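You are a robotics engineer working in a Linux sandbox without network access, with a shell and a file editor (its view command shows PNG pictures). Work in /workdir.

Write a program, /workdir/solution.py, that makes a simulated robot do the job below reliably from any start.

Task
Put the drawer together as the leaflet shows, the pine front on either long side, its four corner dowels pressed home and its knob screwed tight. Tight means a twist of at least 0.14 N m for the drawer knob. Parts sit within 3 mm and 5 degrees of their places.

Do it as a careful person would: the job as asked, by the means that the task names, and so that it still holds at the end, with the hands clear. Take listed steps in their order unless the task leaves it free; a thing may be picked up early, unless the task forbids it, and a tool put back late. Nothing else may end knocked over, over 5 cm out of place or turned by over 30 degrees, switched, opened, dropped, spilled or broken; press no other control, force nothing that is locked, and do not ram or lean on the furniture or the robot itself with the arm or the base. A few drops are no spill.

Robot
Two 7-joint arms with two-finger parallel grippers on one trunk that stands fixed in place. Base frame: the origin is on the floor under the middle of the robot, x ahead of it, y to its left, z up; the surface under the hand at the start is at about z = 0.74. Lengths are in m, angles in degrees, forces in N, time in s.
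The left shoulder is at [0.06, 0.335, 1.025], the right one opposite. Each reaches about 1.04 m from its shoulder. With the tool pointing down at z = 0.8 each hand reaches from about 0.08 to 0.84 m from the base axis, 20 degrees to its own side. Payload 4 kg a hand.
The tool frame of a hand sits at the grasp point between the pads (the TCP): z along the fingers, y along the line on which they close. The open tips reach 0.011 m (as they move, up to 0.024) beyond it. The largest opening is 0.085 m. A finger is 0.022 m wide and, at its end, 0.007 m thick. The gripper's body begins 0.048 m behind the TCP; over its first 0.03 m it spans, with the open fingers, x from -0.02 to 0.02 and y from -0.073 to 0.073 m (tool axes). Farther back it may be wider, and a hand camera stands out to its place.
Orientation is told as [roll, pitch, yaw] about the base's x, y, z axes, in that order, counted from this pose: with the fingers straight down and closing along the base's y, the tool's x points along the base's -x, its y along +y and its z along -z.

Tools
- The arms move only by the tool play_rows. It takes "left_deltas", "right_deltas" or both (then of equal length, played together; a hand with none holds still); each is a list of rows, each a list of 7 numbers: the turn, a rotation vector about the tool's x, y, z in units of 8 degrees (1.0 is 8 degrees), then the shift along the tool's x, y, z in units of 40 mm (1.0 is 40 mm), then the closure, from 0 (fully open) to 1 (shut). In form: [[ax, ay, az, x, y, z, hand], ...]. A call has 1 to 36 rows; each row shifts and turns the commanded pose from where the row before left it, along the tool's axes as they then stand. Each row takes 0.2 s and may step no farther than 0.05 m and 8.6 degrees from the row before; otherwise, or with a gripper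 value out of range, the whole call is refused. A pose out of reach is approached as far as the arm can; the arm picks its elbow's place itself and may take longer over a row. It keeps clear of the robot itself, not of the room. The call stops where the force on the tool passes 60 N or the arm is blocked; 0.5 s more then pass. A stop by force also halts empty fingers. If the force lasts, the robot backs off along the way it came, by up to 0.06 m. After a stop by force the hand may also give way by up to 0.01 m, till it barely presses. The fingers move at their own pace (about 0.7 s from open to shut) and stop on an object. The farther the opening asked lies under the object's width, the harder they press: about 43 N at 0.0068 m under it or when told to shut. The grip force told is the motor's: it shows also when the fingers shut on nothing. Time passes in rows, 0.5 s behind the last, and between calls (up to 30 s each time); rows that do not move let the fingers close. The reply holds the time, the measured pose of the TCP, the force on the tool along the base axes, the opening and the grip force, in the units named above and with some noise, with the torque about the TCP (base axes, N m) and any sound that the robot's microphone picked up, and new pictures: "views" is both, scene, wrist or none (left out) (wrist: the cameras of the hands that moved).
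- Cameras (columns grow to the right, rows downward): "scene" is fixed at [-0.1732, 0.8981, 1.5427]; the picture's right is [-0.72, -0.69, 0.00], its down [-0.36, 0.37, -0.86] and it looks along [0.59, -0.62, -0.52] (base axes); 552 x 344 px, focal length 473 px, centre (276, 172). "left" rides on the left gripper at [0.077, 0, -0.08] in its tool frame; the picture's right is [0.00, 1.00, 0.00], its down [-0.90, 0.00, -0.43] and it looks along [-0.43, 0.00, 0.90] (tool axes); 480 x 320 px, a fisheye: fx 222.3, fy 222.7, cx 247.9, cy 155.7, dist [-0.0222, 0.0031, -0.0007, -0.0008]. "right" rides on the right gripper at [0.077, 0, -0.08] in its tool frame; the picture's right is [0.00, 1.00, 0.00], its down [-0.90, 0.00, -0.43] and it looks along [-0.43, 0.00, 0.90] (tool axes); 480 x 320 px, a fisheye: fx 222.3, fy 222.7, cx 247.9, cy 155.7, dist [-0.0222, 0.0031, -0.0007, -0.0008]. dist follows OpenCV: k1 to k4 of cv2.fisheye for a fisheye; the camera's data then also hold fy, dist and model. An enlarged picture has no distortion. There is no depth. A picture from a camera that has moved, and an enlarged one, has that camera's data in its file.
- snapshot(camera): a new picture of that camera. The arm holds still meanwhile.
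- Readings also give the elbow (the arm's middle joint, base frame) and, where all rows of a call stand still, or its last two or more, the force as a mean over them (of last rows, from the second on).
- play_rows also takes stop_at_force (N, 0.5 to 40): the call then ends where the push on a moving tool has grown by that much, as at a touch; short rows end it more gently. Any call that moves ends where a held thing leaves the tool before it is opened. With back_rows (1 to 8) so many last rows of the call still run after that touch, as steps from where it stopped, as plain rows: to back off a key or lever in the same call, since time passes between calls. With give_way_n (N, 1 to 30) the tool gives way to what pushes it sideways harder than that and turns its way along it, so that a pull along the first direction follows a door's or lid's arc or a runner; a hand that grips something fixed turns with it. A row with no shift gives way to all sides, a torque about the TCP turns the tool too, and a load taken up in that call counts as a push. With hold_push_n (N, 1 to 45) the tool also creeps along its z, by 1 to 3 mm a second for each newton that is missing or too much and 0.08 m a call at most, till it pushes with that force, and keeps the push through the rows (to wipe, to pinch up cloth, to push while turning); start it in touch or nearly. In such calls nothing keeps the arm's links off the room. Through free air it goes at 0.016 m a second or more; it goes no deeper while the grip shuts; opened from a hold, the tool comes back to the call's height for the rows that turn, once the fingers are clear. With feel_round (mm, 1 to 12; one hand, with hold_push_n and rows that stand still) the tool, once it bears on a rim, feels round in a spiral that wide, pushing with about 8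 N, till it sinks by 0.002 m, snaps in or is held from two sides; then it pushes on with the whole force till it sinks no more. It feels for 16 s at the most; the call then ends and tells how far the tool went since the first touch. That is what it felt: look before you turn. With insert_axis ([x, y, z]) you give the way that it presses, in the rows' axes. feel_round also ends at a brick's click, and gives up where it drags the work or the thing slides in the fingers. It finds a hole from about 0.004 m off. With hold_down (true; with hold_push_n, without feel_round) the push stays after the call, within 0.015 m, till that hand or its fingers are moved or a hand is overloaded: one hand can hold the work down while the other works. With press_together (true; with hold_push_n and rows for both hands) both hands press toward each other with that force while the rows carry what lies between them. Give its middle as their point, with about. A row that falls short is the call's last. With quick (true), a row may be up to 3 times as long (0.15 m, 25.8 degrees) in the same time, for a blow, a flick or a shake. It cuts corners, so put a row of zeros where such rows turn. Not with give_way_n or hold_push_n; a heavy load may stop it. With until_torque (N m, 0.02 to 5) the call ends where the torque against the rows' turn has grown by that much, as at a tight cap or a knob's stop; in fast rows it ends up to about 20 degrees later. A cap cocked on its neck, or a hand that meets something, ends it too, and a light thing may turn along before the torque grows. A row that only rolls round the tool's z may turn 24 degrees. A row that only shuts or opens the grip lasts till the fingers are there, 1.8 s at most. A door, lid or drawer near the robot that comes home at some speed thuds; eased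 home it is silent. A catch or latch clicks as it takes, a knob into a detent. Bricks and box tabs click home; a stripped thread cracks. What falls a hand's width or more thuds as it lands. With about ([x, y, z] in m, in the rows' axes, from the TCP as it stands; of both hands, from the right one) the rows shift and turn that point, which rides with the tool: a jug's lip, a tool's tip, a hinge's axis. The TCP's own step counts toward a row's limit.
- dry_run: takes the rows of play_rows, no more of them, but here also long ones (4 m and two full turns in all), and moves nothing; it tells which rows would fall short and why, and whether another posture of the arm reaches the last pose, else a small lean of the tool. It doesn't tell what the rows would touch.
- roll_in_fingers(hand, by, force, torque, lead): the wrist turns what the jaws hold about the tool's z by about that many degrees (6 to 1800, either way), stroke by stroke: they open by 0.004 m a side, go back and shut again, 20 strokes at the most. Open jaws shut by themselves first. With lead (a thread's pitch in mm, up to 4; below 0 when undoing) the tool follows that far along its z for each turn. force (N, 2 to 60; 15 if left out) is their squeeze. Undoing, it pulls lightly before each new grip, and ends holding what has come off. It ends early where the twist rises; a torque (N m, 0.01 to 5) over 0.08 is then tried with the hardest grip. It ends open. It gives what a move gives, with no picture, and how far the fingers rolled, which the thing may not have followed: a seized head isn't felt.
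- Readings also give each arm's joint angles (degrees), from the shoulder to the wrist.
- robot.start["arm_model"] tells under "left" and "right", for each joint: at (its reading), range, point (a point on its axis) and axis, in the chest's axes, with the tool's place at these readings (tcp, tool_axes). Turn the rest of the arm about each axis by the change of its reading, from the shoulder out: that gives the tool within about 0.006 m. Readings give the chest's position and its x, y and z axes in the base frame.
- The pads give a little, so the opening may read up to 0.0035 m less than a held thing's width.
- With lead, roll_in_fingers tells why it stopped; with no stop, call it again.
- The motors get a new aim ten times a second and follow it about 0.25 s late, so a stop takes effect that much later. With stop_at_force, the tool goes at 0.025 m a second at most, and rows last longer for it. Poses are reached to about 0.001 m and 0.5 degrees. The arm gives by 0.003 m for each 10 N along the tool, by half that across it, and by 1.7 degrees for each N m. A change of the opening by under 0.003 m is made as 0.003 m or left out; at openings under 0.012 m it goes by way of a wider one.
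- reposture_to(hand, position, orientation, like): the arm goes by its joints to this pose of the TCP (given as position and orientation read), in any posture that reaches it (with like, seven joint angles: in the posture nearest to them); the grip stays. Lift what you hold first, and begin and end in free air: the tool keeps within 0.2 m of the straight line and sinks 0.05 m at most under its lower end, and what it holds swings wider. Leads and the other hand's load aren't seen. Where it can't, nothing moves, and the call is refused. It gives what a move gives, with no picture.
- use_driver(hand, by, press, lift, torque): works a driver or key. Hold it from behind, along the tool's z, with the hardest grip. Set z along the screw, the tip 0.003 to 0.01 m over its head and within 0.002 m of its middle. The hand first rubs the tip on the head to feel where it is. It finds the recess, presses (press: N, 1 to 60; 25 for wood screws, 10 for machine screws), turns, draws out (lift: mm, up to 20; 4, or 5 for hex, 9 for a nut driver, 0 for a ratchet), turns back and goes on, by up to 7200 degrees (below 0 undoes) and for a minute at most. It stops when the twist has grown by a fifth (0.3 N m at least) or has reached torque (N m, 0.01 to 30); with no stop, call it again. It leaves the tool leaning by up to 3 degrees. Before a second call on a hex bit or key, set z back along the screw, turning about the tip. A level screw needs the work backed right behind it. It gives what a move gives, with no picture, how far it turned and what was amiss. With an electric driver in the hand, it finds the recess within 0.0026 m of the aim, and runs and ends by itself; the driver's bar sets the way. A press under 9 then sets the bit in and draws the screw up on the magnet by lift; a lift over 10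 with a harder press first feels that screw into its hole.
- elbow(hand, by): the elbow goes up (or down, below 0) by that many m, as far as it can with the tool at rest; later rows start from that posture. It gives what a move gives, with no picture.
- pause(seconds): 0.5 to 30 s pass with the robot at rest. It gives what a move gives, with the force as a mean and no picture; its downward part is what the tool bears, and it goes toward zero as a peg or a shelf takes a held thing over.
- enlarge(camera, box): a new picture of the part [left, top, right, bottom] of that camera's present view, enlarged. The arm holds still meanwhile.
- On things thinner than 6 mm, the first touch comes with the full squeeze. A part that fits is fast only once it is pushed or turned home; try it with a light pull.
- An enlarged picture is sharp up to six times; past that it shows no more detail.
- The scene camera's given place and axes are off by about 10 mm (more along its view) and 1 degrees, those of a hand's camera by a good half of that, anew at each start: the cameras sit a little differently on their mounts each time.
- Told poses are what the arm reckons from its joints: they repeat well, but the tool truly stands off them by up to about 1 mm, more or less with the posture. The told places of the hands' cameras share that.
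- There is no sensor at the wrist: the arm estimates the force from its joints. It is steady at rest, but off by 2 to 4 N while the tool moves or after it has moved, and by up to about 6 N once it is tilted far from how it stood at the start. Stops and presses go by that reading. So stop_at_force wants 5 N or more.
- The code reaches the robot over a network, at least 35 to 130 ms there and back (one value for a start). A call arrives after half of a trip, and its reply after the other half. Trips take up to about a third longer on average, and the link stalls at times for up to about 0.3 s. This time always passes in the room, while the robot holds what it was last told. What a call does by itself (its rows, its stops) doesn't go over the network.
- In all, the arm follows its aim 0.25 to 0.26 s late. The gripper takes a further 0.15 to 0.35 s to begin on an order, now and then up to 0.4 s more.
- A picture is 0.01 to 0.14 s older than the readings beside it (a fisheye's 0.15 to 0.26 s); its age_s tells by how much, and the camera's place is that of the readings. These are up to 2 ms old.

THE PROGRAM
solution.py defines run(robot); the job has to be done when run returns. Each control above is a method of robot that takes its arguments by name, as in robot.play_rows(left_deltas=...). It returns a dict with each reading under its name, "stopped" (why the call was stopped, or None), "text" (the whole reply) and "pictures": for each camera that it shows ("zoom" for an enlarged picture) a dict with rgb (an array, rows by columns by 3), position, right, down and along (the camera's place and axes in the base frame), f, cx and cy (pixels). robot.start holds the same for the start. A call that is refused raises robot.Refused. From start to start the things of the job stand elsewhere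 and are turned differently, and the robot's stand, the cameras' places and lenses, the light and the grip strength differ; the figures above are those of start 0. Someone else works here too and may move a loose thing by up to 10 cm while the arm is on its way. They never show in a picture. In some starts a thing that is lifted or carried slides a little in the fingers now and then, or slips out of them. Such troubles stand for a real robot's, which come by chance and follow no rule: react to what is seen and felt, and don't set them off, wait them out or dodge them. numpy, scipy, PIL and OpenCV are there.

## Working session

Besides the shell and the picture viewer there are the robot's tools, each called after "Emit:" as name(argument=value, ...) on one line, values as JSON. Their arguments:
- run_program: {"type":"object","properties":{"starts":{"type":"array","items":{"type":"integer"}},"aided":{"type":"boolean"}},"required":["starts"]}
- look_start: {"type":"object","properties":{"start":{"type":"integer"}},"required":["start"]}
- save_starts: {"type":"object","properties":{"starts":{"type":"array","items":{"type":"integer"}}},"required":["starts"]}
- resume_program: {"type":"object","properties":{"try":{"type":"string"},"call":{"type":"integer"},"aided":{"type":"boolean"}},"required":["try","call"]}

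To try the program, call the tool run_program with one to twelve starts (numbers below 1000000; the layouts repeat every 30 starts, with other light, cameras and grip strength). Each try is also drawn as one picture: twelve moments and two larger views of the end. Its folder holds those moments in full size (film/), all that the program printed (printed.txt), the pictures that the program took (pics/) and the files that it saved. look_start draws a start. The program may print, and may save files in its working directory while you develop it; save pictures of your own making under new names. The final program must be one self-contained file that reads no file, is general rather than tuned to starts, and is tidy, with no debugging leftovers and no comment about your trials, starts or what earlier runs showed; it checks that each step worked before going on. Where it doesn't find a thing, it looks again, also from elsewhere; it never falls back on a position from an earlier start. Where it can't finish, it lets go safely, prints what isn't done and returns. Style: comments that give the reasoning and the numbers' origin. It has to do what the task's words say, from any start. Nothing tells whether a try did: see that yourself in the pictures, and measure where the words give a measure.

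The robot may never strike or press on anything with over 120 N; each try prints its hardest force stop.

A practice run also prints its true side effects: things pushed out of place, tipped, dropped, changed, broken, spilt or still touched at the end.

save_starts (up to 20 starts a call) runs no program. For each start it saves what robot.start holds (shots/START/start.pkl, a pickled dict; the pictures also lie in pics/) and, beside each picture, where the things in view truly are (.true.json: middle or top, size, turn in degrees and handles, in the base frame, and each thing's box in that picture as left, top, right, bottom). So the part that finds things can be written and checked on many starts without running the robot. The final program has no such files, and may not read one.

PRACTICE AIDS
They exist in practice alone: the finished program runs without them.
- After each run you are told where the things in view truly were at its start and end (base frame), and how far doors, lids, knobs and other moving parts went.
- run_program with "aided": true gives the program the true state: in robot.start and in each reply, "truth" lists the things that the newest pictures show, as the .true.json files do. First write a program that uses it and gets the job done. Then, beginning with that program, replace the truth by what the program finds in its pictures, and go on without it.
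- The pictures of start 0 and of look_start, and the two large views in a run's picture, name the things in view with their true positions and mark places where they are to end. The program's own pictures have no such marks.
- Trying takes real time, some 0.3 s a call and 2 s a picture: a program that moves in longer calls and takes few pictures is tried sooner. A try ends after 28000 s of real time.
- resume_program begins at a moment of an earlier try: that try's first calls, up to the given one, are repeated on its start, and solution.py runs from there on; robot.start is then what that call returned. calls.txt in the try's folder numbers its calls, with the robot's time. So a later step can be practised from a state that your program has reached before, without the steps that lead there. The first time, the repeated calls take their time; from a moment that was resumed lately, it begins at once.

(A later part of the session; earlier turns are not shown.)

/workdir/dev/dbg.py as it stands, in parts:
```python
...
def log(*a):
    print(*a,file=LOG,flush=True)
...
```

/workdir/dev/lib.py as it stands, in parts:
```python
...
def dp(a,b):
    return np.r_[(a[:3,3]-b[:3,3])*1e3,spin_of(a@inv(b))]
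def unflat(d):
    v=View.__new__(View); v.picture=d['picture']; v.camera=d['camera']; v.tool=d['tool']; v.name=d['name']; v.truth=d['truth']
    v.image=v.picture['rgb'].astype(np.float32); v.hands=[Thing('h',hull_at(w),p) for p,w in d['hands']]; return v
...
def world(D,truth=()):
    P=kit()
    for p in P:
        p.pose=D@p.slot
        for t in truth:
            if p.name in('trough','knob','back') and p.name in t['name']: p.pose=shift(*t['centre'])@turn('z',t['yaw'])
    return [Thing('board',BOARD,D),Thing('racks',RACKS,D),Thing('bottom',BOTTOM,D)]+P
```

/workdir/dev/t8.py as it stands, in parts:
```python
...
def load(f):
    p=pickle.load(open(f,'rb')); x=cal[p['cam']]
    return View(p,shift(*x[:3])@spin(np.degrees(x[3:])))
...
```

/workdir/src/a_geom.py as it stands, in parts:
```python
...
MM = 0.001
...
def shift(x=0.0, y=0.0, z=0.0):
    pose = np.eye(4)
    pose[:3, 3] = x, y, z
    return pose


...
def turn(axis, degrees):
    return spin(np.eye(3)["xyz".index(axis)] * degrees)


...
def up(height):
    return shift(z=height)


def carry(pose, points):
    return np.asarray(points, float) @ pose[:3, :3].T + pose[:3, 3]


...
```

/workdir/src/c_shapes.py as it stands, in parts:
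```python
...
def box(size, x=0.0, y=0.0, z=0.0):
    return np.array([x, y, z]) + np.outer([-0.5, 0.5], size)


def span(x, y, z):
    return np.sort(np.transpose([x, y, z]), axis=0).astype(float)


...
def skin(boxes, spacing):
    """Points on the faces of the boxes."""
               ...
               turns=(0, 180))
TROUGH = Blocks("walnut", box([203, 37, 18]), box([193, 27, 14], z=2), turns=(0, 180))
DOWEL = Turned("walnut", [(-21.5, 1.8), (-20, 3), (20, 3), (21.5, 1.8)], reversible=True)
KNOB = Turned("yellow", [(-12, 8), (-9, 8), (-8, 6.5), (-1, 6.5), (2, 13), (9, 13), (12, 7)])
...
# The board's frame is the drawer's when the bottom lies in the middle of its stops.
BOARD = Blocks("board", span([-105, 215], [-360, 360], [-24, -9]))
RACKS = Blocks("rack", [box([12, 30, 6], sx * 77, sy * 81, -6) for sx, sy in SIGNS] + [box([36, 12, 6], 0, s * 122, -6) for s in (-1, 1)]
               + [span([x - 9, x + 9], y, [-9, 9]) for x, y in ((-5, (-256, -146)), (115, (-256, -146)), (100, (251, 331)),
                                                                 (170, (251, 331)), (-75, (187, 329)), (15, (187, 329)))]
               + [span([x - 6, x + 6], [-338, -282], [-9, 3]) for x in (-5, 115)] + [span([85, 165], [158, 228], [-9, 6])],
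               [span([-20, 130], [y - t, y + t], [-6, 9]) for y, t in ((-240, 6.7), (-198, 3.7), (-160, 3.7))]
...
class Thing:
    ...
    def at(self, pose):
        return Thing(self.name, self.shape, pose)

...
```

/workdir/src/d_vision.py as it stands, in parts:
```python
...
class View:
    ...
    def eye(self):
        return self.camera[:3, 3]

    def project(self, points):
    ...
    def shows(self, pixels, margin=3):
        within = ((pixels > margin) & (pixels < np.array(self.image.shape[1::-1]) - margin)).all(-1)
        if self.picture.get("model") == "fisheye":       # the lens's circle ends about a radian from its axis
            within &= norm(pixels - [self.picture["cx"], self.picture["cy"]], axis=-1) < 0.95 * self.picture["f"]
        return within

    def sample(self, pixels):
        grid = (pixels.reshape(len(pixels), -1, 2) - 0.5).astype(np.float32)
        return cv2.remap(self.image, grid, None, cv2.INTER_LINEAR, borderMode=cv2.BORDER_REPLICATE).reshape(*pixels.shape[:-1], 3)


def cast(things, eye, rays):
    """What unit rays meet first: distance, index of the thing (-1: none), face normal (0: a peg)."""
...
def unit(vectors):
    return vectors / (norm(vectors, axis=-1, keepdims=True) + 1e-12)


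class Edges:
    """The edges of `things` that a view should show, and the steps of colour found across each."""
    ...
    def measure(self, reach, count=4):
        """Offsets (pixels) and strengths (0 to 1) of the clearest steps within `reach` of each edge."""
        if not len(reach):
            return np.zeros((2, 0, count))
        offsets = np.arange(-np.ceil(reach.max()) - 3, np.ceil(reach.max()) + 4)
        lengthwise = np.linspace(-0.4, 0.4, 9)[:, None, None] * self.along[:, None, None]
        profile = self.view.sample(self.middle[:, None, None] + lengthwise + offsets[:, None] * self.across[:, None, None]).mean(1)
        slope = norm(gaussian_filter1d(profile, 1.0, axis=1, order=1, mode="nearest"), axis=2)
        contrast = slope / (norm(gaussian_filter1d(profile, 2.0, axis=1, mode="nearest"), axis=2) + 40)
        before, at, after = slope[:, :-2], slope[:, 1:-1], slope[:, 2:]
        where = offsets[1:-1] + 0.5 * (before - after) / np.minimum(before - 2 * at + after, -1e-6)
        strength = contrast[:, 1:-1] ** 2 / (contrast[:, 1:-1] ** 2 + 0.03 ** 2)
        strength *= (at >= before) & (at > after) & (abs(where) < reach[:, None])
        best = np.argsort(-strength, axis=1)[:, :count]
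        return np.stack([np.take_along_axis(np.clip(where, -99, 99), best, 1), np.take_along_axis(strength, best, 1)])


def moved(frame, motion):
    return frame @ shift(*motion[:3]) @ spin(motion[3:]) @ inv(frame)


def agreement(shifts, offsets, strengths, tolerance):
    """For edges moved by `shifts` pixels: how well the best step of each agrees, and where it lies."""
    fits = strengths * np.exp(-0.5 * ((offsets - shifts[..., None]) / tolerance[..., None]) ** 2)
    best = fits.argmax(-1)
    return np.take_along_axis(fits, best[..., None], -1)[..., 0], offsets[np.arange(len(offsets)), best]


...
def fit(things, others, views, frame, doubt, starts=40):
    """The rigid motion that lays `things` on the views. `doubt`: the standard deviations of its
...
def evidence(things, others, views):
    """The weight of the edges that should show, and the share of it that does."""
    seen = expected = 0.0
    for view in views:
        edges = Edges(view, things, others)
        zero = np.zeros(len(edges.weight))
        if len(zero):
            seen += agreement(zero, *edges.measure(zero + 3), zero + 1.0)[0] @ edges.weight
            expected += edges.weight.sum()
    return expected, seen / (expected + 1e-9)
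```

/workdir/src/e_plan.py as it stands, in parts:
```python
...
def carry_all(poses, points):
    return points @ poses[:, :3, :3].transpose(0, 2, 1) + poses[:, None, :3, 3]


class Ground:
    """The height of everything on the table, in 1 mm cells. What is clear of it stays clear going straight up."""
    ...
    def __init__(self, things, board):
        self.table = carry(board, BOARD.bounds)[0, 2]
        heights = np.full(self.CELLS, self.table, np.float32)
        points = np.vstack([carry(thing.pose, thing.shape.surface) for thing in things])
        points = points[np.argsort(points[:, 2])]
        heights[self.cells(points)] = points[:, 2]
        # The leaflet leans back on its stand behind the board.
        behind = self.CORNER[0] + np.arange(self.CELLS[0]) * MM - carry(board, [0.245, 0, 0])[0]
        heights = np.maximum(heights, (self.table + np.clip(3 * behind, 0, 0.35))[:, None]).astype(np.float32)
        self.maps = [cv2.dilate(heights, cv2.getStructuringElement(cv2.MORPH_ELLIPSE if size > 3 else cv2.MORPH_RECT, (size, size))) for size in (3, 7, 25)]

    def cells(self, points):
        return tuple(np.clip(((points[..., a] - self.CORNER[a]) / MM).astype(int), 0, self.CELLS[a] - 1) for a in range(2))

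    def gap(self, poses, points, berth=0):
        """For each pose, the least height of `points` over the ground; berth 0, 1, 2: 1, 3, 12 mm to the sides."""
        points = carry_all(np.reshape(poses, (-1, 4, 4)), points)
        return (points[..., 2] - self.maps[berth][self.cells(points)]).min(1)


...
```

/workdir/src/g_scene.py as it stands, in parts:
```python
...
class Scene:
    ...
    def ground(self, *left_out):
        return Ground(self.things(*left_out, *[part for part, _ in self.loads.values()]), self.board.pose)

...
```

```bash
cd /workdir && python3 - <<'E'
import re
p='src/c_shapes.py'; s=open(p).read()
s=s.replace("box([193, 27, 14], z=2)","box([190, 27, 14], z=2)")
s=s.replace("span([-105, 215], [-360, 360], [-24, -9])","span([-105, 215], [-364, 364], [-24, -9])")
s=s.replace("[box([36, 12, 6], 0, s * 122, -6) for s in (-1, 1)]","[box([36, 14, 6], 0, s * 122.5, -6) for s in (-1, 1)]")
s=s.replace("""((-5, (-256, -146)), (115, (-256, -146)), (100, (251, 331)),
                                                                 (170, (251, 331)), (-75, (187, 329)), (15, (187, 329)))]""","""((-5, (-258, -144)), (115, (-258, -144)), (100, (249, 333)),
                                                                 (170, (249, 333)), (-75, (185, 331)), (15, (185, 331)))]""")
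s=s.replace("span([85, 165], [158, 228], [-9, 6])","span([86, 164], [160, 226], [-9, 9])")
open(p,'w').write(s)
E
cat > src/f_search.py <<'E'


# ---------------------------------------------------------------- seeking a part whose place is not known

def pick_apart(order, features, count):
    """The first `count` of `order` whose features differ by more than 1 from all those taken before."""
    taken = []
    while len(order) and len(taken) < count:
        taken.append(order[0])
        order = order[norm(features[order] - features[order[0]], axis=1) > 1]
    return np.array(taken, int)


class Sketch:
    """The straight edges of a picture that no known thing accounts for."""
    BINS = 12       # of direction

    def __init__(self, view, known):
        self.view = view
        logs = np.log(cv2.GaussianBlur(view.image, None, 0.8) + 25)
        layers = (logs.mean(2) - 3.2) * 104, (logs[..., 0] - logs[..., 2]) * 170 + 100       # brightness and warmth
        found = [cv2.createLineSegmentDetector().detect(layer.clip(0, 255).astype(np.uint8))[0] for layer in layers]
        segments = np.vstack([np.zeros((0, 2, 2))] + [lines.reshape(-1, 2, 2) + 0.5 for lines in found if lines is not None])
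        segments = segments[norm(segments[:, 1] - segments[:, 0], axis=1) > 8]
        edges = Edges(view, known, [])
        self.known = self.nearness(edges.middle[:, None] + edges.along[:, None] * [[-0.6], [0.6]], 2.0)
        samples, along = np.linspace(segments[:, 0], segments[:, 1], 7), segments[:, 1] - segments[:, 0]
        rays = self.rays(samples[3])
        self.segments = segments[(self.read(self.known, samples, along).mean(0) < 0.5) & (cast(view.hands, view.eye, rays)[1] < 0)]
        self.fresh = self.nearness(self.segments, 2.5)

    def direction(self, along):
        return np.round(np.arctan2(along[..., 1], along[..., 0]) * self.BINS / np.pi).astype(int) % self.BINS

    def nearness(self, segments, tolerance):
        """For each direction a map: 1 on the segments that run about that way, falling off over `tolerance` pixels."""
        maps = np.ones((self.BINS, *self.view.image.shape[:2]), np.uint8)
        for (a, b), direction in zip((segments * 16 - 8).astype(int).tolist(), self.direction(segments[:, 1] - segments[:, 0])):
            for k in (-1, 0, 1):
                cv2.line(maps[(direction + k) % self.BINS], a, b, 0, shift=4)
        return np.exp(-0.5 * (np.array([cv2.distanceTransform(m, cv2.DIST_L2, 3) for m in maps]).clip(0, 50) / tolerance) ** 2)

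    def read(self, maps, pixels, along):
        u, v = np.moveaxis(np.clip(pixels, 0, np.array(maps.shape[:0:-1]) - 1).astype(int), -1, 0)
        return maps[self.direction(along), v, u] * self.view.shows(pixels)

    def rays(self, pixels):
        lens = self.view.picture
        flat = (pixels - [lens["cx"], lens["cy"]]) / lens["f"]
        return unit(np.concatenate([flat, np.ones_like(flat[..., :1])], -1)) @ self.view.camera[:3, :3].T

    def support(self, points, directions):
        pixels = self.view.project(points)
        return self.read(self.fresh, pixels, self.view.project(points + 0.002 * directions) - pixels)


def lines_in_space(sketches, ground):
    """Stretches of line over the table on which the unexplained edges of two or more pictures agree."""
    found = [np.zeros((0, 2, 3))]
    for a, b in itertools.permutations(sketches, 2):
        rays, others = a.rays(a.segments), b.rays(b.segments)
        own, planes = (unit(np.cross(r[:, 0], r[:, 1])) for r in (rays, others))
        reach = (planes @ (b.view.eye - a.view.eye))[:, None] / (np.einsum("nek,mk->nme", rays, planes) + 1e-9)
        ends = (a.view.eye + reach[..., None] * rays[:, None])[(reach > 0.1).all(2) & (reach < 0.7).all(2) & (abs(own @ planes.T) < 0.985)]
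        height = ends[..., 2] - ground.table
        found.append(ends[(height > -0.004).all(1) & (height < 0.13).all(1) & (abs(norm(ends[:, 1] - ends[:, 0], axis=1) - 0.13) < 0.11)])
    ends = np.vstack(found)
    ends = ends[ground.height(ends.mean(1), 3) < ends[..., 2].mean(1) + 0.004]
    along = ends[:, 1] - ends[:, 0]
    support = np.sort([sketch.support(np.linspace(ends[:, 0], ends[:, 1], 9), unit(along)).mean(0) for sketch in sketches], axis=0)
    score = support[:-1].sum(0) ** 2 * norm(along, axis=1) ** 0.7
    return ends[pick_apart(np.argsort(-score), np.c_[ends.mean(1), abs(along) / 2] / 0.004, 50)]


def framed(points, x_axes, rolls):
    """Poses at `points` with these x axes, rolled about them by `rolls` radians."""
    level = unit(np.cross([0.001, 0.002, 1], x_axes))
    y_axes = level * np.cos(rolls)[:, None] + np.cross(x_axes, level) * np.sin(rolls)[:, None]
    poses = np.tile(np.eye(4), (len(points), 1, 1))
    poses[:, :3] = np.stack([x_axes, y_axes, np.cross(x_axes, y_axes), points], -1)
    return poses


def guesses_by_edges(shape, sketches, ground):
    """Lays the long edges of `shape` on lines in space at random, then breeds the poses that match best."""
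    random, count = np.random.default_rng(0), 120000
    lines = lines_in_space(sketches, ground)
    if not len(lines):
        return []
    lines = lines[(random.random(count) ** 1.5 * len(lines)).astype(int)]
    poses = framed(lines.mean(1), unit(lines[:, 1] - lines[:, 0]) * random.choice([-1, 1], (count, 1)), random.uniform(0, 2 * np.pi, count))
    spots = shape.bounds[1] * random.choice([-1, 1], (count, 3))
    spots[:, 0] = random.uniform(-1, 1, count) * np.maximum(shape.bounds[1, 0] - norm(lines[:, 1] - lines[:, 0], axis=1) / 2, 0.004)
    poses[:, :3, 3] -= np.einsum("nij,nj->ni", poses[:, :3, :3], spots)

    lengths = norm(shape.lines[:, 1] - shape.lines[:, 0], axis=1)
    which = np.repeat(np.arange(len(lengths)), np.round(np.sqrt(lengths / (6 * MM)) * (lengths > 5 * MM)).astype(int))
    along = shape.lines[which, 1] - shape.lines[which, 0]
    part = (np.arange(len(which)) - np.searchsorted(which, which) + 0.5) / np.bincount(which)[which]
    points, faces, weight = shape.lines[which, 0] + along * part[:, None], shape.corners[which], np.sqrt(lengths[which])

    def rate(batch):
        places, directions, score = carry_all(batch, points), unit(along) @ batch[:, :3, :3].transpose(0, 2, 1), 0
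        for sketch in sketches:
            eyes = np.einsum("ni,nij->nj", sketch.view.eye - batch[:, :3, 3], batch[:, :3, :3])
            facing = (np.einsum("nj,pfj->npf", eyes, faces) > np.einsum("pj,pfj->pf", points, faces)).any(2)
            score = score + (sketch.support(places, directions) * facing) @ weight
        return score

    flips = np.array([np.eye(4), turn("x", 180), turn("y", 180), turn("z", 180)])
    corners = skin(shape.bounds[None], 1.0)
    for size, kept in ((1.0, 400), (0.7, 200), (0.5, 120), (0.3, 60), (0.0, 14)):
        poses = poses[carry_all(poses, corners)[..., 2].min(1) > ground.table - 0.005]
        poses = poses[:60000][ground.bears(poses[:60000], points[::3], 0.008)][:30000]
        if not len(poses):
            return []
        scores = np.concatenate([rate(poses[first:first + 2000]) for first in range(0, len(poses), 2000)])
        features = np.c_[poses[:, :3, 3] / 0.005, poses[:, :3, 0] / 0.05, poses[:, :3, 1] / 0.2]
        poses = poses[pick_apart(np.argsort(-scores)[:4000], features, kept)]
        if size:
            steps = np.tile(np.eye(4), (len(poses), 20, 1, 1))
            noise = random.normal(size=(len(poses), 16, 6)) * size
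            steps[:, 4:, :3, :3] = Rotation.from_rotvec((noise[..., 3:] * [0.1, 0.015, 0.015]).reshape(-1, 3)).as_matrix().reshape(-1, 16, 3, 3)
            steps[:, 4:, :3, 3], steps[:, :4] = noise[..., :3] * [4 * MM, 1.2 * MM, 1.2 * MM], flips
            poses = (poses[:, None] @ steps).reshape(-1, 4, 4)
    return list(poses)


def guesses_by_colour(shape, views, known, ground):
    """The knob is the yellowest and a dowel the reddest thing about: finds the places in space that are so in all views."""
    layers = []
    for view in views:
        red, green, blue = np.moveaxis(np.log(cv2.GaussianBlur(view.image, None, 1.5) + 12), -1, 0)
        layer = green - blue - 0.7 * (red - green) if shape is KNOB else red - green - 0.4 * (green - blue)
        for thing in known:
            if thing.shape.stuff == shape.stuff:
                outline = cv2.convexHull(view.project(carry(thing.pose, skin(thing.shape.bounds[None] + [[-MM], [MM]], 1.0))).clip(-3000, 3000).astype(np.int32))
                cv2.fillConvexPoly(layer, outline, float(np.median(layer)))
        layers.append(copy(view))
        layers[-1].image = np.dstack([layer - np.median(layer)] * 3)

    def colour(points):
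        """The mean over the views but the worst, in which the thing may be hidden."""
        pixels = [view.project(points) for view in layers]
        seen = np.sort([np.minimum(view.sample(p)[..., 0], 0.5) * view.shows(p) for view, p in zip(layers, pixels)], axis=0)
        return seen[len(views) > 2:].mean(0) + 0.3 * seen[0]

    middle = np.mean([view.eye + view.camera[:3, 2] * (ground.table + 0.04 - view.eye[2]) / view.camera[2, 2] for view in views], 0)
    grid = np.mgrid[-0.2:0.2:0.003, -0.2:0.2:0.003, 0.003:0.1:0.003].reshape(3, -1).T + [*middle[:2], ground.table]
    grid = grid[(grid[:, 2] > ground.height(grid, 3)) & (grid[:, 2] < ground.height(grid, 2) + 0.025)]
    grid = grid[:len(grid) // 100 * 100].reshape(-1, 100, 3)
    scores, grid = colour(grid).ravel(), grid.reshape(-1, 3)
    random, found = np.random.default_rng(0), []
    for peak in grid[pick_apart(np.argsort(-scores)[:3000], grid / 0.025, 4)]:
        if shape is KNOB:       # it stands on either end, or lies with its axis 70 degrees from upright
            tilts = [(0, 0), (0, 180), *itertools.product(range(0, 360, 30), [70]), *itertools.product(range(0, 360, 60), (35, 110))]
            near = grid[(norm(grid - peak, axis=1) < 0.02) & (scores > 0.8 * scores[norm(grid - peak, axis=1) < 0.02].max())].mean(0)
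            poses = np.array([shift(*near) @ turn("z", azimuth) @ turn("y", tilt) @ up(-2 * MM) for azimuth, tilt in tilts])
            poses[:, 2, 3] -= np.clip(ground.gap(poses, shape.points), -8 * MM, 8 * MM)
            found += list(poses)
        else:
            axes = unit(random.normal(size=(8000, 3)))
            poses = framed(peak + axes * random.uniform(-0.02, 0.02, (8000, 1)) + random.normal(size=(8000, 3)) * 2 * MM, axes, np.zeros(8000)) @ turn("y", 90)
            rated = colour(carry_all(poses, np.linspace([0, 0, -0.02], [0, 0, 0.02], 11))).mean(1)
            found += list(poses[pick_apart(np.argsort(-rated)[:500], np.c_[poses[:, :3, 3] / 0.005, abs(poses[:, :3, 2]) / 0.25], 3)])
    return found


def search(part, views, known, ground, hints=()):
    """The pose of `part` that best explains what the views show beyond the known things, or None."""
    shape, sketches = part.shape, [Sketch(view, known) for view in views]

    def judged(pose, doubt):
        thing = part.at(fit([part.at(pose)], known, views, pose, doubt, 20) @ pose)
        seen = expected = 0.0
        for sketch in sketches:
            edges = Edges(sketch.view, [thing], known)
            weight = edges.weight * (1 - sketch.read(sketch.known, edges.middle, edges.along))
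            seen, expected = seen + edges.shown() @ weight, expected + weight.sum()
        possible = ground.bears(thing.pose[None], shape.points, 0.004)[0]
        return (seen - 0.5 * expected) * possible, seen / (expected + 1e-9) * possible, thing.pose

    if isinstance(shape, Turned):
        results = [judged(pose, [3, 3, 3, 10, 10, 0.01]) for pose in [*hints, *guesses_by_colour(shape, views, known, ground)]]
        flips = [np.eye(4)]
    else:
        results = [judged(pose, [3, 1.5, 1.5, 4, 1, 1]) for pose in [*hints, *guesses_by_edges(shape, sketches, ground)]]
        flips = [np.eye(4), turn("x", 180), turn("y", 180), turn("z", 180)]
    if not results:
        return None
    best = max(results, key=lambda result: result[0])[2]
    score, share, pose = max(results + [judged(best @ flip, [4, 1, 1, 2, 0.5, 0.5]) for flip in flips], key=lambda result: result[0])
    return pose if score > 3 and share > 0.55 else None
E
python3 - <<'E'
p='/workdir/src/d_vision.py'; s=open(p).read()
s=s.replace('''        return np.stack([np.take_along_axis(np.clip(where, -99, 99), best, 1), np.take_along_axis(strength, best, 1)])
''','''        return np.stack([np.take_along_axis(np.clip(where, -99, 99), best, 1), np.take_along_axis(strength, best, 1)])

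    def shown(self):
        """For each edge, from 0 to 1: how clearly the picture has a step just there."""
        zero = np.zeros(len(self.weight))
        return agreement(zero, *self.measure(zero + 3), zero + 1.0)[0]
''')
s=s.replace('''    seen = expected = 0.0
    for view in views:
        edges = Edges(view, things, others)
        zero = np.zeros(len(edges.weight))
        if len(zero):
            seen += agreement(zero, *edges.measure(zero + 3), zero + 1.0)[0] @ edges.weight
            expected += edges.weight.sum()
    return expected, seen / (expected + 1e-9)''','''    edges = [Edges(view, things, others) for view in views]
    expected = sum(e.weight.sum() for e in edges)
    return expected, sum(e.shown() @ e.weight for e in edges) / (expected + 1e-9)''')
open(p,'w').write(s)
p='/workdir/src/e_plan.py'; s=open(p).read()
s=s.replace('''for size in (3, 7, 25)]
''','''for size in (3, 7, 25)]
        self.maps.append(cv2.erode(self.maps[0], np.ones((7, 7))))
''')
s=s.replace('''    def cells(self, points):''','''    def height(self, points, berth=0):
        """The ground under `points`, widened by 1, 3 or 12 mm (berth 0, 1, 2) or narrowed by 2 mm (berth 3)."""
        return self.maps[berth][self.cells(points)]

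    def cells(self, points):''')
s=s.replace('''        """For each pose, the least height of `points` over the ground; berth 0, 1, 2: 1, 3, 12 mm to the sides."""
        points = carry_all(np.reshape(poses, (-1, 4, 4)), points)
        return (points[..., 2] - self.maps[berth][self.cells(points)]).min(1)
''','''        """For each pose, the least height of `points` over the ground."""
        points = carry_all(np.reshape(poses, (-1, 4, 4)), points)
        return (points[..., 2] - self.height(points, berth)).min(1)

    def bears(self, poses, points, within):
        """Whether a thing could rest at each pose: it neither floats nor lies far inside the ground."""
        points = carry_all(poses, points)
        return (((points[..., 2] - self.height(points, 1)).min(1) < within)
                & ((points[..., 2] < self.height(points, 3) - within).mean(1) < 0.1))
''')
open(p,'w').write(s)
E
cat > dev/t16.py <<'E'
exec(open('/workdir/dev/lib.py').read())
TR={27:[dict(name='trough',centre=(.765,.01,.764),yaw=-90),dict(name='knob',centre=(.545,.17,.767),yaw=0),dict(name='back',centre=(.512,-.001,.779),yaw=95)],16:[dict(name='trough',centre=(.787,.069,.764),yaw=96),dict(name='knob',centre=(.582,.272,.767),yaw=0)]}
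R=pickle.load(open('/workdir/dev/reg.pkl','rb'))
for g,names in ((0,['knob','dowel 2','left side','short divider 2']),(1,['back','trough']),(2,['front','long divider 2']),(3,['knob','dowel 3','short divider 4']),(4,['trough']),(5,['back','front'])):
    V=[unflat(r[0]) for r in R[4*g:4*g+4]]; W=world(np.eye(4))
    for t,p in zip(W,R[4*g][1]): t.pose=p
    for n in names:
        p=[t for t in W if t.name==n][0]; K=[t for t in W if t is not p]; t0=time.time()
        P=search(p,V,K,Ground(K,W[0].pose))
        print(g,n,None if P is None else (dp(P,p.pose),np.round(evidence([p.at(P)],K,V),2)),np.round(evidence([p],K,V),2),round(time.time()-t0,1),flush=True)
E
python3 dev/t16.py
```

```text
0 knob (array([ 0.14, -0.34, -0.42, -1.32, -1.09, -0.  ]), array([41.43,  0.85])) [41.37  0.84] 5.8
0 dowel 2 None [25.33  0.88] 1.4
0 left side (array([-0.03, -0.01,  0.01,  0.15, -0.07, -0.03]), array([265.9 ,   0.82])) [265.99   0.82] 3.9
0 short divider 2 (array([ 0.03, -0.1 , -0.16, -0.24,  0.13,  0.  ]), array([202.41,   0.85])) [201.96   0.85] 4.7
1 back (array([ 0.06,  0.  ,  0.1 , -0.1 , -0.02,  0.05]), array([277.61,   0.82])) [278.59   0.82] 5.1
1 trough (array([ -0.07,   0.06,   0.  ,   0.35,  -0.01, 180.  ]), array([418.67,   0.83])) [403.23   0.85] 4.1
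2 front (array([-0.04, -0.14,  0.13, -1.47,  0.03, -0.07]), array([346.07,   0.83])) [345.41   0.82] 5.2
2 long divider 2 (array([   0.03,    0.06,   -0.15,   -0.03,    0.3 , -179.99]), array([341.01,   0.89])) [341.88   0.89] 5.4
3 knob (array([ 0.13,  0.13, -0.54,  2.57, -0.84,  0.  ]), array([38.49,  0.76])) [38.14  0.74] 6.0
3 dowel 3 None [20.14  0.9 ] 1.2
3 short divider 4 (array([ 0.07,  0.09,  0.1 ,  0.51, -0.05, -0.01]), array([188.64,   0.8 ])) [189.51   0.8 ] 4.0
4 trough (array([-0.  , -0.05, -0.03, -0.01,  0.31,  0.07]), array([408.65,   0.92])) [408.44   0.91] 3.8
5 back (array([-0.1 ,  0.05,  0.07,  0.09, -0.04, -0.01]), array([333.32,   0.95])) [333.27   0.95] 5.4
5 front (array([-0.13, -0.03,  0.06, -0.24, -0.05, -0.02]), array([374.04,   0.83])) [373.27   0.83] 5.0
```

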